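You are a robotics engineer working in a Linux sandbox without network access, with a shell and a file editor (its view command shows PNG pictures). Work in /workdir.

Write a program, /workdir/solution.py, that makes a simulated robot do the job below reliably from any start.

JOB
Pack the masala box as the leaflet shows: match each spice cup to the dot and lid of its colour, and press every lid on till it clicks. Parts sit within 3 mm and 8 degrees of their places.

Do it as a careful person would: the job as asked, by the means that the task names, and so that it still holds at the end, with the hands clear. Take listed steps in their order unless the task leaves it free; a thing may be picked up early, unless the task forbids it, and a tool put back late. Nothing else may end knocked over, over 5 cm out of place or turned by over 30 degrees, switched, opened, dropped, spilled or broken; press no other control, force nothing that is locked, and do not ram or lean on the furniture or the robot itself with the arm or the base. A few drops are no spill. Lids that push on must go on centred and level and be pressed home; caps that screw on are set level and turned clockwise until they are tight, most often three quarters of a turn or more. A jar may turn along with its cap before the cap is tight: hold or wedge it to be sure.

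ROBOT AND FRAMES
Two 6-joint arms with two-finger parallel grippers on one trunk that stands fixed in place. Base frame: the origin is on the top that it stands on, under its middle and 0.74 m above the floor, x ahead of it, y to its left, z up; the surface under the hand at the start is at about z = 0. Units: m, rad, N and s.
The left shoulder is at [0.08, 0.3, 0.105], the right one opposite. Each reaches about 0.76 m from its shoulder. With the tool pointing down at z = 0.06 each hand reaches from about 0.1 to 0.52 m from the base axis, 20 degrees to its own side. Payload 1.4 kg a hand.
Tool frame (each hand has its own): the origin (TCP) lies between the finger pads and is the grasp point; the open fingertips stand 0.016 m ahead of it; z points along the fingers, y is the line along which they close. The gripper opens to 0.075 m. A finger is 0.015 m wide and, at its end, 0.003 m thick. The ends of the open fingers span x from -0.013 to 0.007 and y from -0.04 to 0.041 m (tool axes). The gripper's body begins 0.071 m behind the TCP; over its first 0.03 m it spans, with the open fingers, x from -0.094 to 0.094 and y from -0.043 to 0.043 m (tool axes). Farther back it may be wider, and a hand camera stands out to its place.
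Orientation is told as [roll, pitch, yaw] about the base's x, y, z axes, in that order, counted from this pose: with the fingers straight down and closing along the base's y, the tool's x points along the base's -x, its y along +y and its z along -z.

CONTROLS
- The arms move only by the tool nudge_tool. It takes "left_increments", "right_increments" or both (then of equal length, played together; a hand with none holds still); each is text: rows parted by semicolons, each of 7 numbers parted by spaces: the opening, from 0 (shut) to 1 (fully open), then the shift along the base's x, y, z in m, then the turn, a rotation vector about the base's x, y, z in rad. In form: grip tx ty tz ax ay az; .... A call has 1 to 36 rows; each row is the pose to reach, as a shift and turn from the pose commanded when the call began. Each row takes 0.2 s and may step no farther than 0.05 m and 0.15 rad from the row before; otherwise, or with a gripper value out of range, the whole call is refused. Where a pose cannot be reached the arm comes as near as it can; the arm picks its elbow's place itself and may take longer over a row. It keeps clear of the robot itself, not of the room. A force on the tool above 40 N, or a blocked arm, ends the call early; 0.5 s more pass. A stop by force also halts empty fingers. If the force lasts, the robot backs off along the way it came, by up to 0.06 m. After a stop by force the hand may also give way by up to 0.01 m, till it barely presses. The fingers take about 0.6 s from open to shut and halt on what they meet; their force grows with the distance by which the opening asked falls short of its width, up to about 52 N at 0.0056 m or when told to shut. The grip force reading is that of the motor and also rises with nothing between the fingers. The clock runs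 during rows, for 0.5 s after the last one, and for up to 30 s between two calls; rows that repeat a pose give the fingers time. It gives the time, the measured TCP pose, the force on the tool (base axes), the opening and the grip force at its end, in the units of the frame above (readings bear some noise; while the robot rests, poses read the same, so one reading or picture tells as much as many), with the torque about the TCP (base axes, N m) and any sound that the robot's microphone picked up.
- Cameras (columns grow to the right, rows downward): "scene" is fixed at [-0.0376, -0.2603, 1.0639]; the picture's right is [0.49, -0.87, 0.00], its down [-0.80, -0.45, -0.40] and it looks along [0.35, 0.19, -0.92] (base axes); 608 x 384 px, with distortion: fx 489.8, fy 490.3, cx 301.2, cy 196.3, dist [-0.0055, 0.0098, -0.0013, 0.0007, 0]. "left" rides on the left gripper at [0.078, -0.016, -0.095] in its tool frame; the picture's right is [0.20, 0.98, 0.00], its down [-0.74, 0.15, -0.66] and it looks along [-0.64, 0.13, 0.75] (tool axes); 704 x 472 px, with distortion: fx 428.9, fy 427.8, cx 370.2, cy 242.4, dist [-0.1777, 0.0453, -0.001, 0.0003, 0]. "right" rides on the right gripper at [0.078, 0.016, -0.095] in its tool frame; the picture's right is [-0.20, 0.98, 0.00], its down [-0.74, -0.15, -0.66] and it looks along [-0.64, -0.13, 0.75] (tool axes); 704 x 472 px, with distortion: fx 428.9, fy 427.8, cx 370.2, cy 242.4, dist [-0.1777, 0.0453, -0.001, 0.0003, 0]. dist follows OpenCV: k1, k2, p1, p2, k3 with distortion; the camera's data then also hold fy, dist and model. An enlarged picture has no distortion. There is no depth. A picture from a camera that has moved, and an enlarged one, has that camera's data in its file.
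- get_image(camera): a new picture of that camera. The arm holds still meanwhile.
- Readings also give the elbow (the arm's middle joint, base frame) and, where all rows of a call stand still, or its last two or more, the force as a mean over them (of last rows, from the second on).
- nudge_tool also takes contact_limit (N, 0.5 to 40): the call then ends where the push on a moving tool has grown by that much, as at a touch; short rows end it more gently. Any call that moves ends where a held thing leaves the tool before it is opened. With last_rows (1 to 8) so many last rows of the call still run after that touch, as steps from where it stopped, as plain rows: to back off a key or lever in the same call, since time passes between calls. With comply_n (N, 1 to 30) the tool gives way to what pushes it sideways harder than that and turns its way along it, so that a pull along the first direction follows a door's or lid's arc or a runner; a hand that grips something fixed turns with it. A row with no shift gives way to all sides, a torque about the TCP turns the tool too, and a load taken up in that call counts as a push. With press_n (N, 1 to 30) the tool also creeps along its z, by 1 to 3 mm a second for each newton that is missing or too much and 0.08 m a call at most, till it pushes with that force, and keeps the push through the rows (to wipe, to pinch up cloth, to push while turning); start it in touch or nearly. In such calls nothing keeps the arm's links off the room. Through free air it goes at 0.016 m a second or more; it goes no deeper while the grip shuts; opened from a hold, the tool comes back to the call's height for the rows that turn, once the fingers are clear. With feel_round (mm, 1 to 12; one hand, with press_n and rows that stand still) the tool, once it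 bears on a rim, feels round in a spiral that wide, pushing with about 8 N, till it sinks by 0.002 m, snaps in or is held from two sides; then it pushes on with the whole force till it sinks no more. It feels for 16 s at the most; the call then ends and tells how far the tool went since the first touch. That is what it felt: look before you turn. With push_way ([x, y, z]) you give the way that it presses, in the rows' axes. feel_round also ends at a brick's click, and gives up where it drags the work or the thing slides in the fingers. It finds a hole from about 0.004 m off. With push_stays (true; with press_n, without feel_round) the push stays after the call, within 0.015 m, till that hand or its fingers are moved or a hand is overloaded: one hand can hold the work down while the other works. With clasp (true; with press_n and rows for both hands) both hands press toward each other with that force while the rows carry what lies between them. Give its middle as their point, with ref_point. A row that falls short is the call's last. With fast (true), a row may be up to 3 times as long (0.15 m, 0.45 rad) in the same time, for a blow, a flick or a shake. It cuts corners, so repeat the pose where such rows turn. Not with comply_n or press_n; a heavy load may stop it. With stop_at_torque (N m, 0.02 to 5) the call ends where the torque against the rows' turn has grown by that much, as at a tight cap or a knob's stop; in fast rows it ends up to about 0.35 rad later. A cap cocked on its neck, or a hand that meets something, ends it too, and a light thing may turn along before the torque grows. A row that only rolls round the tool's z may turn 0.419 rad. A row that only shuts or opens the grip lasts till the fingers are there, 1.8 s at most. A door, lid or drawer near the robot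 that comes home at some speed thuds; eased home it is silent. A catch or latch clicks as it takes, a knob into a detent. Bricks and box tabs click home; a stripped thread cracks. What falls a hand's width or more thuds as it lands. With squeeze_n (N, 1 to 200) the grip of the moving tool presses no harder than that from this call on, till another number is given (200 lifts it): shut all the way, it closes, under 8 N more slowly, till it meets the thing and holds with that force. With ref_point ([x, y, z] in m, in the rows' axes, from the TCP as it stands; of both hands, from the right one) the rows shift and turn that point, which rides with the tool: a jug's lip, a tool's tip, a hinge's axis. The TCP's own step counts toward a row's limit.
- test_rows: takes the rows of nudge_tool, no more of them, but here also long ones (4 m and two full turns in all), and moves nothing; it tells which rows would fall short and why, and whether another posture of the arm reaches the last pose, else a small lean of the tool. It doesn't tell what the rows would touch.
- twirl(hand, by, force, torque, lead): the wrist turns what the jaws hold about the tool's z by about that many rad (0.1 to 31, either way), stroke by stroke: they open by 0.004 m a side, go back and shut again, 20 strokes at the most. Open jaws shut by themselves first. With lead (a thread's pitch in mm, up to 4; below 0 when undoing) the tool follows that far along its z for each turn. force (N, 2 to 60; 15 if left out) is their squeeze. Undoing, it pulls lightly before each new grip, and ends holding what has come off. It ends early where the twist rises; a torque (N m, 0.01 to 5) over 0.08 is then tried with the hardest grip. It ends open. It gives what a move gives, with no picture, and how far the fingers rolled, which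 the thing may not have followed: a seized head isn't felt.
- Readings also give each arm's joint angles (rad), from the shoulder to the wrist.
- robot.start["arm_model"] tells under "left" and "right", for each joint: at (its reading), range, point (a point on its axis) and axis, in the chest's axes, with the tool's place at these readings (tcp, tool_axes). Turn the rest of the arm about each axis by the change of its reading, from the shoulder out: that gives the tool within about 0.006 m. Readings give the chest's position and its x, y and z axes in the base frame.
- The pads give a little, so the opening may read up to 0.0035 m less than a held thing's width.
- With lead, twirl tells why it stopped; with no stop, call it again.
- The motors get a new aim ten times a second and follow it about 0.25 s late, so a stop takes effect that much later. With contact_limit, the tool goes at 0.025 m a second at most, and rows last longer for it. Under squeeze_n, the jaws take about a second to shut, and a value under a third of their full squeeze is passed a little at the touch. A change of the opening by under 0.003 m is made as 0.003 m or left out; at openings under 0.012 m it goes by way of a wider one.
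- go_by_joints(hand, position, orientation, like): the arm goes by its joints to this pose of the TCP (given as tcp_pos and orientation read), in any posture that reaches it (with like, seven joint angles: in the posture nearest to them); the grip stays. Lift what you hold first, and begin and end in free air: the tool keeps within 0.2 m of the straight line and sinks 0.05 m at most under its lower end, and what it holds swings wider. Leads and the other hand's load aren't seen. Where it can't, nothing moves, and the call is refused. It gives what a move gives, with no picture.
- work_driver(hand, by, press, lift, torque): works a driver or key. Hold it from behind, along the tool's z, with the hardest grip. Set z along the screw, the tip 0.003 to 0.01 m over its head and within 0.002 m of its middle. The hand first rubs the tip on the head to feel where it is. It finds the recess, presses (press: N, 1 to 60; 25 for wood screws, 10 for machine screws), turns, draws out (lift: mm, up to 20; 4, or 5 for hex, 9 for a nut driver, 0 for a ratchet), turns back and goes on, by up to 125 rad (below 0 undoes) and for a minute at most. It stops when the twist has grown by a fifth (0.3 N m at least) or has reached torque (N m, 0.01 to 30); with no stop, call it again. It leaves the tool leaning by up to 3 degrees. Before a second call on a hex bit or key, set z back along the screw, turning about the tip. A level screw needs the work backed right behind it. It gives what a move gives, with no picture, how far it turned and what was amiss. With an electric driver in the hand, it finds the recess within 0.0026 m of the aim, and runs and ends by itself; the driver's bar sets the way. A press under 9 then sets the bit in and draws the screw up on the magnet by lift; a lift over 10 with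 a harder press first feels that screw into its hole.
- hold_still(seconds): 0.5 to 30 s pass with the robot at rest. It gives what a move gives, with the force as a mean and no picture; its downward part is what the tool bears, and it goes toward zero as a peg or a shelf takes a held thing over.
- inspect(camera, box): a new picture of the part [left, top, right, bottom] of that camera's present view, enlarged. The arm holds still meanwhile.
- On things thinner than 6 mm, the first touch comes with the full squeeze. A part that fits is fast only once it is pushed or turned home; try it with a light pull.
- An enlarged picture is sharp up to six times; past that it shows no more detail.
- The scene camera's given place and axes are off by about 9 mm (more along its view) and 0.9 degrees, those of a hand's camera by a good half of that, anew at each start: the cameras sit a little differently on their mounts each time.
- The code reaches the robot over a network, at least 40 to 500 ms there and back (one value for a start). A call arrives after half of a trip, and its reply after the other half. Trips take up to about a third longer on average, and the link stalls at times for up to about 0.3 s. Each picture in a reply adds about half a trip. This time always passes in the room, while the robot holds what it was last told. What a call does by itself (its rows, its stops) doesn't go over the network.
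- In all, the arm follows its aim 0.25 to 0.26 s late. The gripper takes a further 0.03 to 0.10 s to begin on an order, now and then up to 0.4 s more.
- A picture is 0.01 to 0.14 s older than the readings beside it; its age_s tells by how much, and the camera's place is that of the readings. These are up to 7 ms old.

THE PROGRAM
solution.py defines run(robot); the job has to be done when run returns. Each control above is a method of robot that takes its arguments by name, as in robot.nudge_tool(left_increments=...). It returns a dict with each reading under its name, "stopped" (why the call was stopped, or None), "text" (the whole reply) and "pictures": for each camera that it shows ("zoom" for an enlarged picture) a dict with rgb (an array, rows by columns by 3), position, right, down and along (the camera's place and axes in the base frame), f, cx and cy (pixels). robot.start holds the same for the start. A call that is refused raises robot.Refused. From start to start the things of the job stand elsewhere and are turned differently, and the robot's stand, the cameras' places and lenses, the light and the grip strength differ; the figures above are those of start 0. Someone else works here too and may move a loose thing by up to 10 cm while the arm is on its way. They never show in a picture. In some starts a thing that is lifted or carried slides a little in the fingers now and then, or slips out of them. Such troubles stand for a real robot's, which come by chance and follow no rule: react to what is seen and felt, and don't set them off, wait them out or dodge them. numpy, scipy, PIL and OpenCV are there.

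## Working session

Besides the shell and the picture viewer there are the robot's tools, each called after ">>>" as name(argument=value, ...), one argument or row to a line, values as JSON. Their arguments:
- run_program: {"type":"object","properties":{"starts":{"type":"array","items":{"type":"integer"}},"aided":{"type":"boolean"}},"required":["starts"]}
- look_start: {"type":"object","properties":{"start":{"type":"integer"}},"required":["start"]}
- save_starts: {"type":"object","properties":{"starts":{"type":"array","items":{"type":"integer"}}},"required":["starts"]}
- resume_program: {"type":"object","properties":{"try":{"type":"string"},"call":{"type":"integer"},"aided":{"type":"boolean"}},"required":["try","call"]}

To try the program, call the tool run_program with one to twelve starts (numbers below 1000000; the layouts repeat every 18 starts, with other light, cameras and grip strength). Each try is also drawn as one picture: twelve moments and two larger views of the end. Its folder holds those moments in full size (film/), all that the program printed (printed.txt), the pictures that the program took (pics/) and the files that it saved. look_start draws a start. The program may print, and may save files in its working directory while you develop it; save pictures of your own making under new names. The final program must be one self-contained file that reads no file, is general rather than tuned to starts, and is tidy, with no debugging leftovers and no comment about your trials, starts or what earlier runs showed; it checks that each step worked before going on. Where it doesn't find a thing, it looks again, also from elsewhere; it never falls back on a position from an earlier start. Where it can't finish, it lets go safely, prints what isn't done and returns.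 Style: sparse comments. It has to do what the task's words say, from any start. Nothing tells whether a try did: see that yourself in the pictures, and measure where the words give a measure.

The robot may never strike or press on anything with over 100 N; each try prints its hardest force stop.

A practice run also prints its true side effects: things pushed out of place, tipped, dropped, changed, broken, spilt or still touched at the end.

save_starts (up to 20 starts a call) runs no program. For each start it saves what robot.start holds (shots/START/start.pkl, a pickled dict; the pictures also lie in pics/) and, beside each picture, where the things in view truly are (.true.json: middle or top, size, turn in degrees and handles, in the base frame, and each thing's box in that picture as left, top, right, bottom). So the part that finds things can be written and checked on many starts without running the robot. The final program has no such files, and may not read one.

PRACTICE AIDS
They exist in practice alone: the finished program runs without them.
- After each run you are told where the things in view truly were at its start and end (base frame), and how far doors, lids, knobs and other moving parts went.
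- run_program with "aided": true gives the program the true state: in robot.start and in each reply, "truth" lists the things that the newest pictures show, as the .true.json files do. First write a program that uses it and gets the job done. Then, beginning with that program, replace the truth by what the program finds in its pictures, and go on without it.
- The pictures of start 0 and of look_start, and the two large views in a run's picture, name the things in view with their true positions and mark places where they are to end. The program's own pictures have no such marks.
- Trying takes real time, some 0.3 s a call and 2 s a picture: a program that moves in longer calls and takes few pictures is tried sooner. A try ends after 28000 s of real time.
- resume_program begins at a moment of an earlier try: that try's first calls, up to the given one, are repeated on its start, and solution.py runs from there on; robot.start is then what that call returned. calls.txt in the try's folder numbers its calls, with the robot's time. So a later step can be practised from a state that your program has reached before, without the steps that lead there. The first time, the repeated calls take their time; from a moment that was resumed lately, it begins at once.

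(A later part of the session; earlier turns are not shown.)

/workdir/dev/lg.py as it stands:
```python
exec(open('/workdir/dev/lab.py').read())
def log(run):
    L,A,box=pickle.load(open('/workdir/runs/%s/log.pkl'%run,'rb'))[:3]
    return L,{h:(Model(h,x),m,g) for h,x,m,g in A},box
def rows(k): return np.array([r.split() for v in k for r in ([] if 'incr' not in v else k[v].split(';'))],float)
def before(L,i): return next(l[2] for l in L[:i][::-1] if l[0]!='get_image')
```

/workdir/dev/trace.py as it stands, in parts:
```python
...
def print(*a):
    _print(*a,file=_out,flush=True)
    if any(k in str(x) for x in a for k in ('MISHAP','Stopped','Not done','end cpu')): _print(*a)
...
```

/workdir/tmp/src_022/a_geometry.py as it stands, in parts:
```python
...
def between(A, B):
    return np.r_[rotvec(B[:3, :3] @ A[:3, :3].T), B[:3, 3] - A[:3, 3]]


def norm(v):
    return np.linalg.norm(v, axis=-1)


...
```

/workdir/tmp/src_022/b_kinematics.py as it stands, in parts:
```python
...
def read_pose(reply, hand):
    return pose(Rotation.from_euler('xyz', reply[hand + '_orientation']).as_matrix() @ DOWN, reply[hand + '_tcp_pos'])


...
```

>>> run_program(
  starts=[213,301,302,303,304,305,306,307,308,309,310,311],
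  aided=false,
)

```text
start 213: the program ran to its end; ended at 618 s after 447 calls; force stops 0; side effects: none; picture: runs/030_start213/film.png
truly, at the start (base frame, m): turmeric cup middle [0.482, 0.011, 0.03], turned 138.0 degrees; chilli cup middle [0.332, 0.015, 0.03], turned -93.0 degrees; fennel cup middle [0.475, 0.156, 0.03], turned 154.0 degrees; salt cup middle [0.4, 0.0, 0.03], turned -90.0 degrees; mustard cup middle [0.21, 0.123, 0.027], turned 5.0 degrees; cumin cup middle [0.257, -0.003, 0.03], turned -80.0 degrees; coriander cup middle [0.4, 0.09, 0.03], turned -90.0 degrees; spice spoon middle [0.271, -0.53, 0.059], turned -90.0 degrees; spice cup lid middle [0.309, 0.111, 0.025], turned 131.0 degrees; spice cup lid middle [0.367, -0.357, 0.025], turned -73.0 degrees; spice cup lid middle [0.227, -0.464, 0.025], turned -29.0 degrees; spice cup lid middle [0.265, -0.26, 0.025], turned -90.0 degrees; spice cup lid middle [0.244, 0.238, 0.022], turned -158.0 degrees; spice cup lid middle [0.25, -0.09, 0.025], turned 111.0 degrees; masala box lid middle [0.432, -0.538, 0.042], turned -5.0 degrees; masala box middle [0.43, -0.184, 0.032], turned -90.0 degrees
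truly, at the end (base frame, m): turmeric cup middle [0.432, -0.17, 0.034], turned 120.0 degrees; chilli cup middle [0.431, -0.233, 0.034], turned -41.0 degrees; fennel cup middle [0.486, -0.201, 0.034], turned 14.0 degrees; salt cup middle [0.486, -0.139, 0.034], turned -90.0 degrees; mustard cup middle [0.431, -0.107, 0.034], turned 70.0 degrees; cumin cup middle [0.377, -0.139, 0.034], turned -138.0 degrees; coriander cup middle [0.377, -0.202, 0.034], turned -111.0 degrees; spice spoon middle [0.432, -0.292, 0.063], turned -89.0 degrees; spice cup lid middle [0.432, -0.17, 0.058], turned -102.0 degrees; spice cup lid middle [0.431, -0.233, 0.058], turned 82.0 degrees; spice cup lid middle [0.486, -0.201, 0.058], turned -51.0 degrees; spice cup lid middle [0.486, -0.139, 0.058], turned -15.0 degrees; spice cup lid middle [0.431, -0.107, 0.058], turned -74.0 degrees; spice cup lid middle [0.377, -0.139, 0.058], turned -160.0 degrees; spice cup lid middle [0.377, -0.202, 0.058], turned 83.0 degrees; masala box lid middle [0.431, -0.17, 0.073], turned 47.0 degrees
 617.9 end cpu 94 pics 101 calls 430 packed 16

start 301: the program ran to its end; ended at 689 s after 465 calls; force stops 0; side effects: none; picture: runs/030_start301/film.png
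truly, at the start (base frame, m): turmeric cup middle [0.495, 0.0, 0.03], turned -90.0 degrees; chilli cup middle [0.364, 0.169, 0.03], turned 25.0 degrees; fennel cup middle [0.495, 0.09, 0.03], turned -90.0 degrees; salt cup middle [0.414, -0.02, 0.03], turned -139.0 degrees; mustard cup middle [0.449, 0.177, 0.03], turned -75.0 degrees; cumin cup middle [0.235, 0.016, 0.03], turned 11.0 degrees; coriander cup middle [0.235, 0.145, 0.03], turned 32.0 degrees; spice spoon middle [0.271, -0.53, 0.059], turned -90.0 degrees; spice cup lid middle [0.535, 0.234, 0.02], turned -112.0 degrees; spice cup lid middle [0.265, -0.35, 0.025], turned -90.0 degrees; spice cup lid middle [0.307, -0.43, 0.025], turned 172.0 degrees; spice cup lid middle [0.287, -0.265, 0.025], turned 91.0 degrees; spice cup lid middle [0.236, 0.242, 0.02], turned -100.0 degrees; spice cup lid middle [0.231, -0.077, 0.025], turned -22.0 degrees; masala box lid middle [0.468, -0.523, 0.041], turned -95.0 degrees; masala box middle [0.43, -0.184, 0.032], turned -90.0 degrees
truly, at the end (base frame, m): turmeric cup middle [0.432, -0.169, 0.034], turned -105.0 degrees; chilli cup middle [0.433, -0.232, 0.034], turned -103.0 degrees; fennel cup middle [0.487, -0.201, 0.034], turned -138.0 degrees; salt cup middle [0.487, -0.138, 0.034], turned -145.0 degrees; mustard cup middle [0.433, -0.106, 0.034], turned -135.0 degrees; cumin cup middle [0.378, -0.138, 0.034], turned -48.0 degrees; coriander cup middle [0.379, -0.201, 0.034], turned 23.0 degrees; spice spoon middle [0.435, -0.29, 0.063], turned -89.0 degrees; spice cup lid middle [0.432, -0.169, 0.058], turned -102.0 degrees; spice cup lid middle [0.433, -0.232, 0.058], turned 166.0 degrees; spice cup lid middle [0.487, -0.201, 0.058], turned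 -64.0 degrees; spice cup lid middle [0.487, -0.138, 0.058], turned -141.0 degrees; spice cup lid middle [0.433, -0.106, 0.058], turned 109.0 degrees; spice cup lid middle [0.378, -0.138, 0.058], turned -102.0 degrees; spice cup lid middle [0.379, -0.201, 0.058], turned -54.0 degrees; masala box lid middle [0.432, -0.17, 0.073], turned -18.0 degrees
 612.8 #396 MISHAP ('cover', None) the hand does not get there
 689.1 end cpu 81 pics 104 calls 447 packed 16

start 302: the program ran to its end; ended at 778 s after 467 calls; force stops 0; side effects: none; picture: runs/030_start302/film.png
truly, at the start (base frame, m): turmeric cup middle [0.495, 0.1, 0.03], turned -90.0 degrees; chilli cup middle [0.343, 0.27, 0.03], turned 80.0 degrees; fennel cup middle [0.521, 0.226, 0.03], turned -4.0 degrees; salt cup middle [0.4, 0.1, 0.03], turned -90.0 degrees; mustard cup middle [0.502, 0.345, 0.026], turned 44.0 degrees; cumin cup middle [0.326, 0.173, 0.03], turned -111.0 degrees; coriander cup middle [0.4, 0.19, 0.03], turned -90.0 degrees; spice spoon middle [0.271, -0.43, 0.059], turned -90.0 degrees; spice cup lid middle [0.237, 0.184, 0.025], turned -85.0 degrees; spice cup lid middle [0.265, -0.25, 0.025], turned -90.0 degrees; spice cup lid middle [0.224, -0.345, 0.025], turned 52.0 degrees; spice cup lid middle [0.247, -0.164, 0.025], turned 13.0 degrees; spice cup lid middle [0.207, 0.321, 0.02], turned 100.0 degrees; spice cup lid middle [0.321, 0.083, 0.025], turned -104.0 degrees; masala box lid middle [0.449, -0.456, 0.04], turned -168.0 degrees; masala box middle [0.43, -0.084, 0.032], turned -90.0 degrees
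truly, at the end (base frame, m): turmeric cup middle [0.431, -0.069, 0.034], turned -112.0 degrees; chilli cup middle [0.432, -0.133, 0.034], turned 28.0 degrees; fennel cup middle [0.486, -0.101, 0.034], turned -131.0 degrees; cumin cup middle [0.377, -0.037, 0.034], turned -94.0 degrees; coriander cup middle [0.377, -0.1, 0.034], turned -174.0 degrees; spice spoon middle [0.432, -0.19, 0.063], turned -89.0 degrees; spice cup lid middle [0.431, -0.069, 0.058], turned 175.0 degrees; spice cup lid middle [0.432, -0.133, 0.058], turned -127.0 degrees; spice cup lid middle [0.486, -0.101, 0.058], turned -80.0 degrees; spice cup lid middle [0.487, -0.038, 0.058], turned 58.0 degrees; spice cup lid middle [0.433, -0.006, 0.058], turned 40.0 degrees; spice cup lid middle [0.377, -0.037, 0.058], turned -119.0 degrees; spice cup lid middle [0.377, -0.1, 0.058], turned -127.0 degrees; masala box lid middle [0.431, -0.07, 0.073], turned -115.0 degrees
 777.8 end cpu 82 pics 101 calls 450 packed 16

start 303: the program ran to its end; ended at 740 s after 477 calls; force stops 0; side effects: none; picture: runs/030_start303/film.png
truly, at the start (base frame, m): turmeric cup middle [0.482, 0.011, 0.03], turned 138.0 degrees; chilli cup middle [0.332, 0.015, 0.03], turned -93.0 degrees; fennel cup middle [0.475, 0.156, 0.03], turned 154.0 degrees; salt cup middle [0.4, 0.0, 0.03], turned -90.0 degrees; mustard cup middle [0.21, 0.123, 0.027], turned 5.0 degrees; cumin cup middle [0.257, -0.003, 0.03], turned -80.0 degrees; coriander cup middle [0.4, 0.09, 0.03], turned -90.0 degrees; spice cup lid middle [0.265, -0.17, 0.025], turned -90.0 degrees; spice cup lid middle [0.309, 0.111, 0.025], turned 131.0 degrees; spice cup lid middle [0.367, -0.357, 0.025], turned -73.0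 degrees; spice cup lid middle [0.227, -0.464, 0.025], turned -29.0 degrees; spice cup lid middle [0.265, -0.26, 0.025], turned -90.0 degrees; spice cup lid middle [0.25, -0.09, 0.025], turned 111.0 degrees; masala box lid middle [0.432, -0.538, 0.042], turned -5.0 degrees; masala box middle [0.43, -0.184, 0.032], turned -90.0 degrees; spice parts board middle [0.38, -0.17, 0.017], turned -90.0 degrees
truly, at the end (base frame, m): turmeric cup middle [0.439, -0.178, 0.034], turned 122.0 degrees; chilli cup middle [0.439, -0.241, 0.034], turned -49.0 degrees; fennel cup middle [0.494, -0.209, 0.034], turned 115.0 degrees; salt cup middle [0.493, -0.146, 0.034], turned -89.0 degrees; mustard cup middle [0.437, -0.114, 0.034], turned 81.0 degrees; cumin cup middle [0.383, -0.147, 0.034], turned -139.0 degrees; coriander cup middle [0.384, -0.21, 0.034], turned -129.0 degrees; spice spoon middle [0.441, -0.299, 0.063], turned -88.0 degrees; spice cup lid middle [0.439, -0.178, 0.058], turned -101.0 degrees; spice cup lid middle [0.439, -0.241, 0.058], turned 84.0 degrees; spice cup lid middle [0.494, -0.209, 0.058], turned -49.0 degrees; spice cup lid middle [0.493, -0.146, 0.058], turned -14.0 degrees; spice cup lid middle [0.437, -0.114, 0.058], turned -74.0 degrees; spice cup lid middle [0.383, -0.147, 0.058], turned -161.0 degrees; spice cup lid middle [0.384, -0.21, 0.058], turned 79.0 degrees; masala box lid middle [0.438, -0.178, 0.073], turned 46.0 degrees
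 176.3 #90 MISHAP ('cup', 'green') it slipped out of the fingers
 202.1 #103 MISHAP ('cup', 'green') the hand does not get there
 227.5 #117 MISHAP ('cup', 'green') it slipped out of the fingers
 740.1 end cpu 106 pics 107 calls 458 packed 16

start 304: the program ran to its end; ended at 652 s after 473 calls; force stops 0; side effects: none; picture: runs/030_start304/film.png
truly, at the start (base frame, m): turmeric cup middle [0.495, 0.1, 0.03], turned -90.0 degrees; chilli cup middle [0.41, 0.302, 0.03], turned 26.0 degrees; fennel cup middle [0.549, 0.2, 0.027], turned 63.0 degrees; salt cup middle [0.417, 0.097, 0.03], turned -179.0 degrees; mustard cup middle [0.535, 0.323, 0.03], turned -80.0 degrees; cumin cup middle [0.305, 0.1, 0.03], turned -90.0 degrees; coriander cup middle [0.413, 0.201, 0.03], turned 43.0 degrees; spice spoon middle [0.271, -0.43, 0.059], turned -90.0 degrees; spice cup lid middle [0.246, -0.143, 0.025], turned 114.0 degrees; spice cup lid middle [0.21, 0.158, 0.022], turned 77.0 degrees; spice cup lid middle [0.214, -0.238, 0.024], turned -98.0 degrees; spice cup lid middle [0.303, -0.27, 0.025], turned 163.0 degrees; spice cup lid middle [0.215, -0.457, 0.021], turned -160.0 degrees; spice cup lid middle [0.287, 0.264, 0.025], turned -178.0 degrees; spice cup lid middle [0.229, 0.043, 0.025], turned 168.0 degrees; masala box lid middle [0.464, -0.417, 0.041], turned 177.0 degrees
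truly, at the end (base frame, m): turmeric cup middle [0.432, -0.07, 0.034], turned -112.0 degrees; chilli cup middle [0.431, -0.133, 0.034], turned -32.0 degrees; fennel cup middle [0.486, -0.102, 0.034], turned 127.0 degrees; salt cup middle [0.486, -0.039, 0.034], turned -174.0 degrees; mustard cup middle [0.431, -0.007, 0.034], turned -153.0 degrees; cumin cup middle [0.376, -0.039, 0.034], turned -54.0 degrees; coriander cup middle [0.377, -0.101, 0.034], turned -43.0 degrees; spice spoon middle [0.431, -0.189, 0.063], turned -90.0 degrees; spice cup lid middle [0.432, -0.07, 0.058], turned 104.0 degrees; spice cup lid middle [0.431, -0.133, 0.058], turned 29.0 degrees; spice cup lid middle [0.486, -0.102, 0.058], turned 42.0 degrees; spice cup lid middle [0.486, -0.039, 0.058], turned -172.0 degrees; spice cup lid middle [0.431, -0.007, 0.058], turned -75.0 degrees; spice cup lid middle [0.376, -0.039, 0.058], turned 140.0 degrees; spice cup lid middle [0.377, -0.101, 0.058], turned 140.0 degrees; masala box lid middle [0.431, -0.07, 0.073], turned -135.0 degrees
 143.1 #80 MISHAP ('cup', 'green') it slipped out of the fingers
 154.2 #87 MISHAP ('cup', 'green') it is not where it was
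 169.5 #94 MISHAP ('cup', 'green') it is not where it was
 651.5 end cpu 99 pics 110 calls 455 packed 16

start 305: the program ran to its end; ended at 801 s after 461 calls; force stops 0; side effects: none; picture: runs/030_start305/film.png
truly, at the start (base frame, m): turmeric cup middle [0.495, 0.1, 0.03], turned -90.0 degrees; chilli cup middle [0.37, 0.315, 0.03], turned -77.0 degrees; fennel cup middle [0.503, 0.201, 0.03], turned 110.0 degrees; salt cup middle [0.412, 0.121, 0.03], turned -173.0 degrees; mustard cup middle [0.419, 0.221, 0.03], turned -82.0 degrees; cumin cup middle [0.305, 0.1, 0.03], turned -90.0 degrees; coriander cup middle [0.328, 0.188, 0.03], turned 7.0 degrees; spice spoon middle [0.271, -0.43, 0.059], turned -90.0 degrees; spice cup lid middle [0.208, 0.003, 0.022], turned 85.0 degrees; spice cup lid middle [0.221, 0.189, 0.025], turned -108.0 degrees; spice cup lid middle [0.395, -0.265, 0.025], turned -162.0 degrees; spice cup lid middle [0.265, -0.34, 0.025], turned -90.0 degrees; spice cup lid middle [0.287, -0.256, 0.025], turned 157.0 degrees; spice cup lid middle [0.284, 0.32, 0.025], turned -82.0 degrees; spice cup lid middle [0.269, -0.159, 0.025], turned 53.0 degrees; masala box lid middle [0.448, -0.438, 0.041], turned -5.0 degrees
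truly, at the end (base frame, m): turmeric cup middle [0.432, -0.07, 0.034], turned -111.0 degrees; chilli cup middle [0.432, -0.132, 0.034], turned -151.0 degrees; fennel cup middle [0.487, -0.102, 0.034], turned -48.0 degrees; salt cup middle [0.487, -0.038, 0.034], turned -172.0 degrees; mustard cup middle [0.432, -0.007, 0.034], turned -140.0 degrees; cumin cup middle [0.378, -0.038, 0.034], turned -58.0 degrees; coriander cup middle [0.377, -0.101, 0.034], turned -22.0 degrees; spice spoon middle [0.431, -0.189, 0.063], turned -90.0 degrees; spice cup lid middle [0.432, -0.07, 0.058], turned 51.0 degrees; spice cup lid middle [0.432, -0.132, 0.058], turned -157.0 degrees; spice cup lid middle [0.487, -0.102, 0.058], turned -145.0 degrees; spice cup lid middle [0.487, -0.038, 0.058], turned -27.0 degrees; spice cup lid middle [0.432, -0.007, 0.058], turned -176.0 degrees; spice cup lid middle [0.378, -0.038, 0.058], turned -94.0 degrees; spice cup lid middle [0.377, -0.101, 0.058], turned 63.0 degrees; masala box lid middle [0.431, -0.07, 0.073], turned 48.0 degrees
 634.8 #350 MISHAP ('lid', 'blue') it slipped out of the fingers
 800.9 end cpu 87 pics 107 calls 443 packed 16

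start 306: the program ran to its end; ended at 722 s after 492 calls; force stops 0; side effects: none; picture: runs/030_start306/film.png
truly, at the start (base frame, m): turmeric cup middle [0.495, 0.119, 0.03], turned -111.0 degrees; chilli cup middle [0.354, 0.342, 0.026], turned 5.0 degrees; fennel cup middle [0.303, 0.238, 0.03], turned 50.0 degrees; salt cup middle [0.402, 0.075, 0.03], turned 14.0 degrees; mustard cup middle [0.534, 0.294, 0.03], turned -78.0 degrees; cumin cup middle [0.486, 0.22, 0.03], turned 98.0 degrees; coriander cup middle [0.205, 0.335, 0.025], turned 128.0 degrees; spice spoon middle [0.271, -0.43, 0.059], turned -90.0 degrees; spice cup lid middle [0.265, -0.07, 0.025], turned -90.0 degrees; spice cup lid middle [0.223, 0.141, 0.025], turned -78.0 degrees; spice cup lid middle [0.26, -0.21, 0.025], turned -131.0 degrees; spice cup lid middle [0.214, -0.405, 0.024], turned -172.0 degrees; spice cup lid middle [0.32, 0.093, 0.025], turned -172.0 degrees; spice cup lid middle [0.214, 0.237, 0.024], turned 101.0 degrees; spice cup lid middle [0.265, 0.018, 0.025], turned -90.0 degrees; masala box lid middle [0.428, -0.35, 0.042], turned -90.0 degrees
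truly, at the end (base frame, m): turmeric cup middle [0.432, -0.07, 0.034], turned -134.0 degrees; chilli cup middle [0.432, -0.133, 0.034], turned -121.0 degrees; fennel cup middle [0.486, -0.102, 0.034], turned -92.0 degrees; cumin cup middle [0.378, -0.037, 0.034], turned 97.0 degrees; coriander cup middle [0.376, -0.1, 0.034], turned 163.0 degrees; spice spoon middle [0.433, -0.191, 0.063], turned -90.0 degrees; spice cup lid middle [0.432, -0.07, 0.058], turned -108.0 degrees; spice cup lid middle [0.432, -0.133, 0.058], turned -122.0 degrees; spice cup lid middle [0.486, -0.102, 0.058], turned -128.0 degrees; spice cup lid middle [0.487, -0.038, 0.058], turned -24.0 degrees; spice cup lid middle [0.432, -0.006, 0.058], turned 170.0 degrees; spice cup lid middle [0.378, -0.037, 0.058], turned -79.0 degrees; spice cup lid middle [0.376, -0.1, 0.058], turned -115.0 degrees; masala box lid middle [0.431, -0.07, 0.073], turned -19.0 degrees; spice parts board middle [0.38, -0.07, 0.017], turned -90.0 degrees
 485.6 #312 MISHAP ('lid', 'white') the robot is in its own way
 650.2 #421 MISHAP ('cover', None) it slipped out of the fingers
 722.4 end cpu 96 pics 114 calls 472 packed 16

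start 307: the program ran to its end; ended at 737 s after 435 calls; force stops 0; side effects: none; picture: runs/030_start307/film.png
truly, at the start (base frame, m): turmeric cup middle [0.495, 0.0, 0.03], turned -90.0 degrees; chilli cup middle [0.4, 0.221, 0.03], turned 170.0 degrees; fennel cup middle [0.495, 0.09, 0.03], turned -90.0 degrees; salt cup middle [0.42, 0.007, 0.03], turned 30.0 degrees; mustard cup middle [0.539, 0.228, 0.03], turned 103.0 degrees; cumin cup middle [0.305, 0.0, 0.03], turned -90.0 degrees; coriander cup middle [0.405, 0.138, 0.03], turned 67.0 degrees; spice spoon middle [0.271, -0.53, 0.059], turned -90.0 degrees; spice cup lid middle [0.215, 0.001, 0.024], turned 61.0 degrees; spice cup lid middle [0.29, 0.09, 0.025], turned -90.0 degrees; spice cup lid middle [0.243, -0.346, 0.025], turned 180.0 degrees; spice cup lid middle [0.267, -0.465, 0.025], turned -90.0 degrees; spice cup lid middle [0.265, -0.26, 0.025], turned -90.0 degrees; spice cup lid middle [0.244, 0.185, 0.025], turned 57.0 degrees; masala box lid middle [0.428, -0.45, 0.042], turned -90.0 degrees; masala box middle [0.43, -0.184, 0.032], turned -90.0 degrees
truly, at the end (base frame, m): turmeric cup middle [0.432, -0.17, 0.034], turned -104.0 degrees; chilli cup middle [0.431, -0.234, 0.034], turned 120.0 degrees; fennel cup middle [0.486, -0.202, 0.034], turned -136.0 degrees; salt cup middle [0.487, -0.139, 0.034], turned 60.0 degrees; mustard cup middle [0.432, -0.107, 0.034], turned 34.0 degrees; spice spoon middle [0.433, -0.291, 0.063], turned -90.0 degrees; spice cup lid middle [0.432, -0.17, 0.058], turned 18.0 degrees; spice cup lid middle [0.431, -0.234, 0.058], turned -136.0 degrees; spice cup lid middle [0.486, -0.202, 0.058], turned -139.0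 degrees; spice cup lid middle [0.487, -0.139, 0.058], turned -72.0 degrees; spice cup lid middle [0.432, -0.107, 0.058], turned -74.0 degrees; spice cup lid middle [0.377, -0.137, 0.058], turned 13.0 degrees; spice cup lid middle [0.377, -0.2, 0.058], turned 8.0 degrees; masala box lid middle [0.431, -0.17, 0.073], turned -50.0 degrees; spice parts board middle [0.38, -0.17, 0.017], turned -90.0 degrees; masala box middle [0.431, -0.184, 0.032], turned -90.0 degrees
 736.8 end cpu 86 pics 102 calls 418 packed 16

start 308: the program ran to its end; ended at 682 s after 494 calls; force stops 0; side effects: none; picture: runs/030_start308/film.png
truly, at the start (base frame, m): turmeric cup middle [0.45, 0.129, 0.03], turned 11.0 degrees; chilli cup middle [0.341, 0.393, 0.026], turned -153.0 degrees; fennel cup middle [0.433, 0.219, 0.03], turned 79.0 degrees; salt cup middle [0.363, 0.138, 0.03], turned 89.0 degrees; mustard cup middle [0.472, 0.302, 0.03], turned -134.0 degrees; cumin cup middle [0.16, 0.241, 0.027], turned 4.0 degrees; coriander cup middle [0.252, 0.258, 0.03], turned 169.0 degrees; spice spoon middle [0.221, -0.38, 0.059], turned -90.0 degrees; spice cup lid middle [0.186, -0.013, 0.025], turned -11.0 degrees; spice cup lid middle [0.172, 0.161, 0.025], turned 176.0 degrees; spice cup lid middle [0.157, -0.21, 0.021], turned -143.0 degrees; spice cup lid middle [0.19, -0.312, 0.025], turned -2.0 degrees; spice cup lid middle [0.215, -0.11, 0.025], turned -90.0 degrees; spice cup lid middle [0.187, 0.366, 0.024], turned -42.0 degrees; spice cup lid middle [0.215, 0.068, 0.025], turned -90.0 degrees; masala box lid middle [0.378, -0.3, 0.042], turned -90.0 degrees
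truly, at the end (base frame, m): turmeric cup middle [0.381, -0.021, 0.034], turned -30.0 degrees; chilli cup middle [0.381, -0.083, 0.034], turned 80.0 degrees; fennel cup middle [0.436, -0.053, 0.034], turned 80.0 degrees; salt cup middle [0.435, 0.01, 0.034], turned 85.0 degrees; mustard cup middle [0.381, 0.042, 0.034], turned 159.0 degrees; cumin cup middle [0.327, 0.011, 0.034], turned 56.0 degrees; coriander cup middle [0.327, -0.051, 0.034], turned 178.0 degrees; spice spoon middle [0.381, -0.141, 0.063], turned -90.0 degrees; spice cup lid middle [0.381, -0.021, 0.058], turned 12.0 degrees; spice cup lid middle [0.381, -0.083, 0.058], turned 134.0 degrees; spice cup lid middle [0.436, -0.053, 0.058], turned 1.0 degrees; spice cup lid middle [0.435, 0.01, 0.058], turned 38.0 degrees; spice cup lid middle [0.381, 0.042, 0.058], turned -61.0 degrees; spice cup lid middle [0.327, 0.011, 0.058], turned -76.0 degrees; spice cup lid middle [0.327, -0.051, 0.058], turned -88.0 degrees; masala box lid middle [0.381, -0.02, 0.073], turned -49.0 degrees
 448.9 #306 MISHAP ('lid', 'white') the robot is in its own way
 682.4 end cpu 86 pics 114 calls 475 packed 16

start 309: the program ran to its end; ended at 785 s after 469 calls; force stops 0; side effects: none; picture: runs/030_start309/film.png
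truly, at the start (base frame, m): turmeric cup middle [0.495, 0.15, 0.03], turned -90.0 degrees; chilli cup middle [0.204, 0.387, 0.025], turned 92.0 degrees; fennel cup middle [0.549, 0.316, 0.027], turned -167.0 degrees; salt cup middle [0.4, 0.15, 0.03], turned -90.0 degrees; mustard cup middle [0.285, 0.379, 0.03], turned -77.0 degrees; cumin cup middle [0.408, 0.375, 0.03], turned -87.0 degrees; coriander cup middle [0.4, 0.24, 0.03], turned -90.0 degrees; spice cup lid middle [0.265, -0.02, 0.025], turned -90.0 degrees; spice cup lid middle [0.206, 0.181, 0.021], turned 60.0 degrees; spice cup lid middle [0.244, -0.258, 0.025], turned 78.0 degrees; spice cup lid middle [0.21, -0.39, 0.022], turned -18.0 degrees; spice cup lid middle [0.374, -0.208, 0.025], turned -79.0 degrees; spice cup lid middle [0.305, 0.236, 0.025], turned -95.0 degrees; spice cup lid middle [0.207, 0.089, 0.021], turned -10.0 degrees; masala box lid middle [0.409, -0.399, 0.042], turned 94.0 degrees; masala box middle [0.43, -0.034, 0.032], turned -90.0 degrees
truly, at the end (base frame, m): turmeric cup middle [0.433, -0.018, 0.034], turned -114.0 degrees; chilli cup middle [0.432, -0.081, 0.034], turned -93.0 degrees; fennel cup middle [0.487, -0.05, 0.034], turned 83.0 degrees; salt cup middle [0.488, 0.013, 0.034], turned -88.0 degrees; mustard cup middle [0.433, 0.045, 0.034], turned -163.0 degrees; cumin cup middle [0.379, 0.013, 0.034], turned -105.0 degrees; coriander cup middle [0.377, -0.049, 0.034], turned -81.0 degrees; spice spoon middle [0.432, -0.137, 0.063], turned -90.0 degrees; spice cup lid middle [0.433, -0.018, 0.058], turned -106.0 degrees; spice cup lid middle [0.432, -0.081, 0.058], turned 18.0 degrees; spice cup lid middle [0.487, -0.05, 0.058], turned 113.0 degrees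; spice cup lid middle [0.488, 0.013, 0.058], turned 140.0 degrees; spice cup lid middle [0.433, 0.045, 0.058], turned -54.0 degrees; spice cup lid middle [0.379, 0.013, 0.058], turned -137.0 degrees; spice cup lid middle [0.377, -0.049, 0.058], turned -40.0 degrees; masala box lid middle [0.432, -0.019, 0.073], turned 147.0 degrees
 126.6 #56 MISHAP ('cup', 'red') it is not where it was
 784.7 end cpu 93 pics 108 calls 452 packed 16

start 310: the program ran to its end; ended at 684 s after 443 calls; force stops 0; side effects: none; picture: runs/030_start310/film.png
truly, at the start (base frame, m): turmeric cup middle [0.479, 0.091, 0.03], turned -170.0 degrees; chilli cup middle [0.421, 0.327, 0.03], turned -94.0 degrees; fennel cup middle [0.495, 0.19, 0.03], turned -90.0 degrees; salt cup middle [0.4, 0.1, 0.03], turned -90.0 degrees; mustard cup middle [0.528, 0.259, 0.03], turned 8.0 degrees; cumin cup middle [0.298, 0.157, 0.03], turned 89.0 degrees; coriander cup middle [0.21, 0.106, 0.027], turned 121.0 degrees; spice spoon middle [0.271, -0.43, 0.059], turned -90.0 degrees; spice cup lid middle [0.267, -0.047, 0.025], turned -93.0 degrees; spice cup lid middle [0.401, 0.19, 0.025], turned -44.0 degrees; spice cup lid middle [0.214, -0.241, 0.023], turned -160.0 degrees; spice cup lid middle [0.262, -0.373, 0.025], turned 5.0 degrees; spice cup lid middle [0.265, -0.16, 0.025], turned -90.0 degrees; spice cup lid middle [0.273, 0.336, 0.024], turned -58.0 degrees; spice cup lid middle [0.206, 0.239, 0.021], turned 20.0 degrees; masala box lid middle [0.463, -0.449, 0.04], turned -162.0 degrees
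truly, at the end (base frame, m): turmeric cup middle [0.44, -0.069, 0.034], turned 172.0 degrees; chilli cup middle [0.44, -0.133, 0.034], turned -159.0 degrees; fennel cup middle [0.494, -0.102, 0.034], turned 139.0 degrees; salt cup middle [0.495, -0.037, 0.034], turned -89.0 degrees; mustard cup middle [0.44, -0.006, 0.034], turned -56.0 degrees; cumin cup middle [0.386, -0.037, 0.034], turned 110.0 degrees; coriander cup middle [0.385, -0.1, 0.034], turned 106.0 degrees; spice spoon middle [0.44, -0.191, 0.063], turned -90.0 degrees; spice cup lid middle [0.44, -0.069, 0.058], turned -112.0 degrees; spice cup lid middle [0.44, -0.133, 0.058], turned -77.0 degrees; spice cup lid middle [0.494, -0.102, 0.058], turned -8.0 degrees; spice cup lid middle [0.495, -0.037, 0.058], turned 115.0 degrees; spice cup lid middle [0.44, -0.006, 0.058], turned -86.0 degrees; spice cup lid middle [0.386, -0.037, 0.058], turned -113.0 degrees; spice cup lid middle [0.385, -0.1, 0.058], turned -77.0 degrees; masala box lid middle [0.439, -0.069, 0.073], turned -110.0 degrees
 683.6 end cpu 80 pics 99 calls 426 packed 16

start 311: the program ran to its end; ended at 731 s after 483 calls; force stops 0; side effects: none; picture: runs/030_start311/film.png
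truly, at the start (base frame, m): turmeric cup middle [0.495, 0.05, 0.03], turned -90.0 degrees; chilli cup middle [0.433, 0.257, 0.03], turned -50.0 degrees; fennel cup middle [0.204, 0.113, 0.025], turned -141.0 degrees; salt cup middle [0.413, 0.056, 0.03], turned 115.0 degrees; mustard cup middle [0.538, 0.256, 0.03], turned 5.0 degrees; cumin cup middle [0.319, 0.122, 0.03], turned 107.0 degrees; coriander cup middle [0.4, 0.14, 0.03], turned -90.0 degrees; spice spoon middle [0.271, -0.48, 0.059], turned -90.0 degrees; spice cup lid middle [0.265, -0.12, 0.025], turned -90.0 degrees; spice cup lid middle [0.503, 0.16, 0.025], turned -16.0 degrees; spice cup lid middle [0.265, -0.3, 0.025], turned -90.0 degrees; spice cup lid middle [0.21, -0.521, 0.019], turned 91.0 degrees; spice cup lid middle [0.265, -0.21, 0.025], turned -90.0 degrees; spice cup lid middle [0.247, 0.208, 0.025], turned -89.0 degrees; spice cup lid middle [0.278, -0.011, 0.025], turned 100.0 degrees; masala box lid middle [0.428, -0.4, 0.042], turned -90.0 degrees
truly, at the end (base frame, m): turmeric cup middle [0.432, -0.119, 0.034], turned -103.0 degrees; chilli cup middle [0.431, -0.182, 0.034], turned -117.0 degrees; fennel cup middle [0.486, -0.15, 0.034], turned 165.0 degrees; salt cup middle [0.485, -0.087, 0.034], turned 114.0 degrees; mustard cup middle [0.432, -0.056, 0.034], turned -65.0 degrees; cumin cup middle [0.377, -0.088, 0.034], turned 41.0 degrees; spice spoon middle [0.432, -0.241, 0.063], turned -90.0 degrees; spice cup lid middle [0.432, -0.119, 0.058], turned -91.0 degrees; spice cup lid middle [0.431, -0.182, 0.058], turned -61.0 degrees; spice cup lid middle [0.486, -0.15, 0.058], turned -60.0 degrees; spice cup lid middle [0.485, -0.087, 0.058], turned 173.0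 degrees; spice cup lid middle [0.432, -0.056, 0.058], turned -80.0 degrees; spice cup lid middle [0.377, -0.088, 0.058], turned -118.0 degrees; spice cup lid middle [0.377, -0.151, 0.058], turned 70.0 degrees; masala box lid middle [0.431, -0.119, 0.073], turned -48.0 degrees; spice parts board middle [0.38, -0.12, 0.017], turned -90.0 degrees
 362.5 #211 MISHAP ('lid', 'yellow') the grasp missed
 590.2 #367 MISHAP ('lid', 'blue') it slipped out of the fingers
 731.0 end cpu 98 pics 110 calls 463 packed 16
```

```bash
cd /workdir; cat > dev/touches.py <<'E'
exec(open('/workdir/dev/rp.py').read())
import sys
R={'lid':[],'cover':[]}
for f in sorted(glob.glob('/workdir/runs/%s/log.pkl'%sys.argv[1])):
    run=f.split('/')[-2]; L=log(run)[0]
    for i,l in enumerate(L):
        if l[0]=='nudge_tool' and l[1].get('press_n')==5:
            h='left' if 'left_increments' in l[1] else 'right'
            b=before(L,i); a=l[2]; x=between(read_pose(b,h),read_pose(a,h))
            k='lid' if b[h+'_width']<0.02 else 'cover'
            R[k].append((round(x[5]*1e3+(9 if k=='lid' else 12),1),'snap' in a['text'],L[i+1][1].get('press_n'),run[-3:],i+1))
for k,r in R.items():
    r.sort(); print(k,len(r),'snapped',sum(x[1] for x in r),np.percentile([x[0] for x in r],[0,10,50,90,100]),r[-4:])
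E
python dev/touches.py '030_*'; grep -B9 -A3 "MISHAP" runs/030_start301/trace.txt | cut -c1-200; for s in 303 310; do echo == $s; grep -n " box " runs/030_start$s/trace.txt | awk '{n=split($0,a,"[][]"); split(a[2],b," "); if (b[4]^2+b[5]^2>6) print}' ; done; grep -B6 "grasp missed" runs/030_start311/trace.txt | cut -c1-200;  grep -A6 "grasp missed" runs/030_start311/trace.txt | cut -c1-200
```

```text
lid 84 snapped 0 [-2.2 -0.6  0.4  1.3  2.4] [(np.float64(2.0), False, 28, '304', 311), (np.float64(2.0), False, 28, '304', 358), (np.float64(2.3), False, 28, '302', 365), (np.float64(2.4), False, 28, '310', 278)]
cover 13 snapped 0 [0.1  0.36 1.4  2.08 5.3 ] [(np.float64(1.8), False, 28, '309', 427), (np.float64(2.0), False, 28, '308', 444), (np.float64(2.1), False, 28, '213', 398), (np.float64(5.3), False, None, '308', 435)]
 587.9 box q0.47 s0.57 p1.94 2 [ 5.4  1.6  1.9  0.7 -1.1  0. ]
 591.9 #382   settled [0.3 0.1 0.3] [4.2 1.3 5.5]
 594.2 #383 {'press_n': 5, 'push_way': [0, 0, -1]} None [] [2.2 0.6 6.3] w 13.2 40.3
 597.3 #384 {'press_n': 28, 'push_way': [0, 0, -1]} None ['heard: snap'] [-2.5  0.3 26.3] w 13.2 40.9
 603.1 box q0.49 s0.79 p3.25 2 [-1.5 -1.2 -6.1 -0.1  0.  -0.2]
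 603.1 #389 SITS ('lid', 'orange') q0.70 s1.00 p0.78 [ 0.5 -1.   0.2] tilt [0.2 0.2 0. ]
 603.1 PLAN ('cover', None) [ 475.9 -516.5   11.3] t6 0.4 right [ 20.   0. -28.] None
 606.4 #391 observe ('cover', None) ('q0.52 s0.62 p1.50', [476.4, -515.9, 11.5], 6)
 612.8 #396   settled [ 2.1 -0.4  2.2] [-3.  -6.9 -0.4]
 612.8 #396 MISHAP ('cover', None) the hand does not get there
 617.6 box q0.52 s0.92 p4.21 1 [5.7 2.6 6.9 0.4 0.1 0.4]
 617.6 PLAN ('cover', None) [ 476.4 -515.9   11.5] t6 1.0 right [ 26.   0. -57.] None
 621.4 #401 observe ('cover', None) ('q0.52 s0.63 p1.45', [475.8, -516.1, 12.0], 6)
== 303
214: 624.4 box q0.57 s0.70 p0.37 6 [-0.2 -0.6 23.3 10.3 -6.7 -1.8]
== 310
77: 261.2 box q0.66 s0.50 p2.34 7 [-4.3  2.8  7.9  2.8  1.   2.8]
105: 330.4 box q0.67 s0.87 p0.54 9 [ 2.8  2.9  6.2 -0.5  3.2  0.1]
139: 413.4 box q0.77 s0.39 p0.33 9 [-1.7  5.4  5.2  2.2 -3.  -0.6]
203: 599.7 box q0.66 s0.64 p0.43 4 [-5.1  0.3 -6.3 -1.6 -2.9 -0.8]
209: 615.6 box q0.55 s0.79 p4.06 4 [-1.1  6.2  6.6  4.8  3.7 -1.4]
217: 633.4 box q0.47 s0.52 p1.64 3 [-0.1  4.4 -1.7  2.7  0.4  0.1]
 352.3 box q0.67 s0.75 p0.47 7 [-0.1  2.2  1.5  0.5 -0.5 -1.2]
 352.3 #205 SITS ('cup', 'orange') q0.62 s0.79 p0.52 [-0.2  0.2  0.4] tilt [-0.2  0.2 -0. ]
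 354.7 PLAN ('lid', 'yellow') [ 254.4 -118.7   11.5] t0 1.2 right [13.  0. 43.] None
 356.5 #208 observe ('lid', 'yellow') ('q0.74 s1.00 p0.92', [254.3, -120.0, 12.2], 0)
 360.4 #210   settled [-0.2 -0.5 -0.4] [-7.   3.1  2.5]
 362.5 #211 {'squeeze_n': 40} None [] [0.3 0.3 0.4] w 0.0 21.4
 362.5 #211 MISHAP ('lid', 'yellow') the grasp missed
 362.5 #211 MISHAP ('lid', 'yellow') the grasp missed
 367.4 box q0.66 s0.91 p0.53 10 [-1.1  0.3 -2.2  1.8  2.1 -0.9]
 367.4 PLAN ('lid', 'yellow') [ 254.3 -120.    12.2] t0 1.4 right [13.  0. 13.] None
 369.7 #217 observe ('lid', 'yellow') ('q0.77 s1.00 p1.05', [281.1, -105.8, 12.1], 0)
 369.7 PLAN ('lid', 'yellow') [ 281.1 -105.8   12.1] t0 1.3 right [13.  0. 31.] None
 372.7 #219 observe ('lid', 'yellow') ('q0.76 s1.00 p1.01', [280.9, -106.1, 11.7], 0)
 377.6 #222   settled [ 0.6 -0.2  0.3] [-3.2  3.   1.7]
```

```bash
cd /workdir && sed -n 202,216p runs/030_start303/trace.txt | cut -c1-170; echo; sed -n 197,226p runs/030_start310/trace.txt | cut -c1-170
```

```text
 598.2 #364 load lid q0.54 s0.79 p0.44 pt [0.4 0.1 1. ] lean [33.4 -0.8] w 13.2
 598.2 box q0.73 s0.56 p0.37 3 [-0.7  2.8  2.9 -0.3  1.2 -1.7]
 600.5 #366 load lid q0.49 s0.79 p0.31 pt [0.6 0.  0.7] lean [33.5 -0.8] w 13.2
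 600.5 box q0.63 s0.58 p0.36 3 [-0.5  4.1  0.1 -0.3  0.2 -1. ]
 606.4 #371   settled [ 0.7 -1.7  2.8] [-6.2 -6.2 -0.8]
 608.8 #374 load lid q0.53 s0.79 p0.41 pt [0.4 0.  0.9] lean [33.4 -0.8] w 13.2
 608.8 box q0.67 s0.70 p0.46 5 [ 0.8  5.2 -5.6 -1.4 -1.7 -2.1]
 610.9 #376 load lid q0.50 s0.79 p0.33 pt [0.6 0.  0.7] lean [33.5 -0.8] w 13.2
 610.9 box q0.61 s0.61 p0.37 3 [-2.3  1.8 -2.6 -0.7  0.1 -1.1]
 613.4 #378   settled [0.3 0.1 0. ] [3.1 1.7 1.2]
 615.7 #379 {'press_n': 5, 'push_way': [0, 0, -1]} None [] [ 2.1 -1.2  6.5] w 13.2 34.8
 618.9 #380 {'press_n': 28, 'push_way': [0, 0, -1]} None ['heard: snap'] [-7.4  9.7 25.8] w 13.2 35.2
 624.4 box q0.57 s0.70 p0.37 6 [-0.2 -0.6 23.3 10.3 -6.7 -1.8]
 624.4 #385 SITS ('lid', 'blue') q0.66 s0.90 p0.71 [-0.7  0.3  0.6] tilt [ 0. -0. -0.]
 627.0 PLAN ('lid', 'orange') [252.9 -90.7  11.9] t0 1.2 right [13.  0. 47.] None

 572.3 PLAN ('lid', 'orange') [202.7 237.3   8.6] t18 4.1 right [ 32.   0. 125.] None
 585.0 #360 observe ('lid', 'orange') ('q0.73 s0.96 p0.96', [204.8, 237.0, 10.1], 18)
 590.3 #363   settled [ 0.3 -0.5  0.5] [1.1 0.3 5.5]
 592.5 #364 {'squeeze_n': 40} None [] [1.8 5.2 1.2] w 13.2 35.4
 593.8 #366 load lid q0.65 s0.79 p0.60 pt [-0.2 -0.1  1.1] lean [32.3  0.1] w 13.2
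 599.7 #369 load lid q0.57 s0.79 p0.47 pt [ 0.  -0.1  0.8] lean [32.4  0. ] w 13.2
 599.7 box q0.66 s0.64 p0.43 4 [-5.1  0.3 -6.3 -1.6 -2.9 -0.8]
 602.0 #371 load lid q0.58 s0.78 p0.47 pt [ 0.  -0.1  0.8] lean [32.3  0.1] w 13.2
 602.0 box q0.60 s0.29 p0.20 2 [-4.9 -0.5  3.4 -0.3 -0.4 -0.9]
 604.2 #373   settled [-0.  -0.1  0.4] [ 3.5 -1.  -4.6]
 606.5 #374 {'press_n': 5, 'push_way': [0, 0, -1]} None [] [-4.7 -3.1  2.4] w 13.2 36.2
 609.6 #375 {'press_n': 28, 'push_way': [0, 0, -1]} None ['heard: snap'] [-7.9 -5.4 21.9] w 13.2 36.0
 615.6 box q0.55 s0.79 p4.06 4 [-1.1  6.2  6.6  4.8  3.7 -1.4]
 615.6 #380 SITS ('lid', 'orange') q0.71 s1.00 p0.86 [ 0.1  1.1 -0.4] tilt [-0.2 -0.1 -0. ]
 615.6 PLAN ('cover', None) [ 457.8 -448.9    9.6] t5 0.1 right [ 13.   0. -20.] None
 619.0 #382 observe ('cover', None) ('q0.54 s0.59 p1.48', [459.0, -445.9, 10.2], 5)
 625.9 #387   settled [ 0.8 -0.5 -0.3] [ 2.5 -3.4  0.1]
 627.2 #388 {'squeeze_n': 200} None [] [-4.2  2.1  0. ] w 25.9 60.0
 628.5 #390 load cover q0.53 s0.55 p0.63 pt [ 1.3 -0.2 -0.4] lean [13.4  0.2] w 25.9
 633.4 #392 load cover q0.50 s0.55 p0.38 pt [ 1.2 -0.1 -0.3] lean [13.4  0.2] w 25.9
 633.4 box q0.47 s0.52 p1.64 3 [-0.1  4.4 -1.7  2.7  0.4  0.1]
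 636.8 #394 load cover q0.53 s0.55 p0.48 pt [ 1.1 -0.1 -0.3] lean [13.6  0.2] w 25.9
 636.8 box q0.37 s0.56 p0.81 2 [-0.1  5.2 -5.1  0.2 -0.5  0.4]
 641.0 #398   settled [-0.1  0.3  0.1] [-0.9  1.7  1. ]
 643.3 #399 {'press_n': 5, 'push_way': [0, 0, -1]} None [] [3.7 3.  4. ] w 25.9 60.0
 646.4 #400 {'press_n': 28, 'push_way': [0, 0, -1]} None ['heard: snap'] [-3.8 -0.7 26.8] w 25.9 59.8
 651.5 box q0.40 s0.55 p1.22 2 [-1.3  6.6  0.8 -0.7  0.  -0.4]
 651.5 #405 SITS ('cover', None) q0.50 s0.58 p0.82 [-0.6  0.2 -0.1] tilt [-0.3  0.1 -0. ]
 651.5 PLAN ('spoon', None) [ 267.  -430.5   12.3] t0 0.4 right [12.  0.  0.] None
 655.4 #407 observe ('spoon', None) ('q0.59 s0.81 p0.30', [267.3, -431.6, 11.9], 0)
```

```bash
cd /workdir && cat > solution.py <<'E'
import numpy as np
def run(robot):
    def truth():
        o=[]
        for t in robot.get_image(camera='left')['truth']:
            if t['name'] in ('cumin cup','turmeric cup') or t['name'] == 'spice cup lid' and abs(t['centre'][0] - .38) < .02 and abs(t['centre'][1] + .14) < .02:
                o.append((t['centre'], t['tilt']))
        return o
    p0 = np.array(robot.start['left_tcp_pos']); last=[robot.start]
    def go(p):
        for k in range(3):
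            d = p - last[0]['left_tcp_pos']
            if np.linalg.norm(d) < 0.0006: break
            last[0] = robot.nudge_tool(left_increments='0 %f %f %f 0 0 0; 0 %f %f %f 0 0 0' % (*d/2, *d))
    out = np.array([0.32, -0.43, 0]); out /= np.linalg.norm(out)
    Z = lambda n: '; '.join(['0 0 0 0 0 0 0'] * n)
    go(p0 + [-0.003, -0.001, 0.001])
    for k, opt in [(0.3, {}), (0.2, {}), (0.1, {}), (0.4, {}), (0, dict(comply_n=1)), (0, {})]:
        a = last[0] = robot.nudge_tool(left_increments=Z(8), press_n=5, push_way=[0, 0, -1]); ta = truth()
        b = last[0] = robot.nudge_tool(left_increments=Z(12), press_n=28, push_way=list(-k * out - [0, 0, 1]), **opt)
        d = (np.array(b['left_tcp_pos']) - a['left_tcp_pos']) * 1e3; f = np.array(b['left_ft_force'])
        print(k, opt, 'moved out %.1f z %.1f' % (d @ out, d[2]), 'force out %.1f z %.1f' % (f @ out, f[2]), b['stopped'], [l for l in b['text'].splitlines() if 'heard' in l])
        print('     ', ta, '->', truth())
        go(np.array(a['left_tcp_pos']) + [0, 0, 0.002])
E
```

```text
(no output)
```

>>> resume_program(
  try="022_start213",
  call=357,
  aided=true,
)

```text
start 213: the program ran to its end; ended at 541 s after 44 calls; force stops 0; side effects: db cumin lid is still touched; picture: runs/031_start213/film.png
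truly, at the start (base frame, m): turmeric cup middle [0.482, 0.011, 0.03], turned 138.0 degrees; chilli cup middle [0.332, 0.015, 0.03], turned -93.0 degrees; fennel cup middle [0.475, 0.156, 0.03], turned 154.0 degrees; salt cup middle [0.4, 0.0, 0.03], turned -90.0 degrees; mustard cup middle [0.21, 0.123, 0.027], turned 5.0 degrees; cumin cup middle [0.257, -0.003, 0.03], turned -80.0 degrees; coriander cup middle [0.4, 0.09, 0.03], turned -90.0 degrees; spice spoon middle [0.271, -0.53, 0.059], turned -90.0 degrees; spice cup lid middle [0.309, 0.111, 0.025], turned 131.0 degrees; spice cup lid middle [0.367, -0.357, 0.025], turned -73.0 degrees; spice cup lid middle [0.227, -0.464, 0.025], turned -29.0 degrees; spice cup lid middle [0.265, -0.26, 0.025], turned -90.0 degrees; spice cup lid middle [0.244, 0.238, 0.022], turned -158.0 degrees; spice cup lid middle [0.25, -0.09, 0.025], turned 111.0 degrees; masala box lid middle [0.432, -0.538, 0.042], turned -5.0 degrees; masala box middle [0.43, -0.184, 0.032], turned -90.0 degrees
truly, at the end (base frame, m): turmeric cup middle [0.432, -0.17, 0.034], turned 120.0 degrees; fennel cup middle [0.487, -0.203, 0.034], turned 15.0 degrees; mustard cup middle [0.432, -0.107, 0.034], turned 72.0 degrees; coriander cup middle [0.377, -0.201, 0.034], turned -112.0 degrees; spice spoon middle [0.271, -0.53, 0.059], turned -90.0 degrees; spice cup lid middle [0.432, -0.17, 0.058], turned -103.0 degrees; spice cup lid middle [0.432, -0.233, 0.058], turned 82.0 degrees; spice cup lid middle [0.487, -0.203, 0.058], turned -52.0 degrees; spice cup lid middle [0.487, -0.14, 0.058], turned -15.0 degrees; spice cup lid middle [0.432, -0.107, 0.058], turned -75.0 degrees; spice cup lid middle [0.378, -0.14, 0.058], turned -160.0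 degrees; masala box lid middle [0.432, -0.538, 0.042], turned -5.0 degrees; spice parts board middle [0.38, -0.17, 0.017], turned -90.0 degrees; masala box middle [0.431, -0.185, 0.032], turned -90.0 degrees; masala leaflet middle [0.647, -0.156, 0.133], turned -90.0 degrees
0.3 {} moved out -0.6 z -15.5 force out -13.0 z 31.2 None ['heard: snap']
      [([0.431, -0.169, 0.034], 0), ([0.376, -0.137, 0.034], 0), ([0.377, -0.138, 0.059], 1)] -> [([0.431, -0.169, 0.034], 0), ([0.377, -0.139, 0.034], 0), ([0.377, -0.14, 0.057], 0)]
0.2 {} moved out -2.7 z -13.9 force out -11.3 z 30.6 None []
      [([0.431, -0.17, 0.034], 0), ([0.377, -0.139, 0.034], 1), ([0.377, -0.14, 0.058], 1)] -> [([0.432, -0.17, 0.034], 0), ([0.377, -0.14, 0.034], 0), ([0.377, -0.14, 0.057], 0)]
0.1 {} moved out -2.6 z -12.7 force out -10.2 z 29.3 None []
      [([0.432, -0.17, 0.034], 0), ([0.378, -0.14, 0.035], 1), ([0.378, -0.14, 0.058], 2)] -> [([0.432, -0.17, 0.034], 0), ([0.378, -0.14, 0.034], 0), ([0.378, -0.14, 0.057], 0)]
0.4 {} moved out -4.1 z -15.4 force out -11.0 z 33.7 None []
      [([0.432, -0.17, 0.034], 0), ([0.378, -0.14, 0.035], 2), ([0.378, -0.141, 0.058], 2)] -> [([0.432, -0.171, 0.034], 0), ([0.378, -0.141, 0.034], 0), ([0.378, -0.141, 0.057], 1)]
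0 {'comply_n': 1} moved out -2.7 z -13.7 force out -8.2 z 25.7 None []
      [([0.432, -0.171, 0.034], 0), ([0.377, -0.139, 0.035], 3), ([0.378, -0.14, 0.059], 3)] -> [([0.432, -0.171, 0.034], 0), ([0.378, -0.141, 0.034], 0), ([0.378, -0.141, 0.057], 0)]
0 {} moved out -2.1 z -12.3 force out -7.8 z 27.5 None []
      [([0.432, -0.17, 0.034], 0), ([0.377, -0.138, 0.035], 1), ([0.377, -0.139, 0.058], 1)] -> [([0.432, -0.17, 0.034], 0), ([0.378, -0.139, 0.034], 0), ([0.378, -0.139, 0.057], 0)]
```

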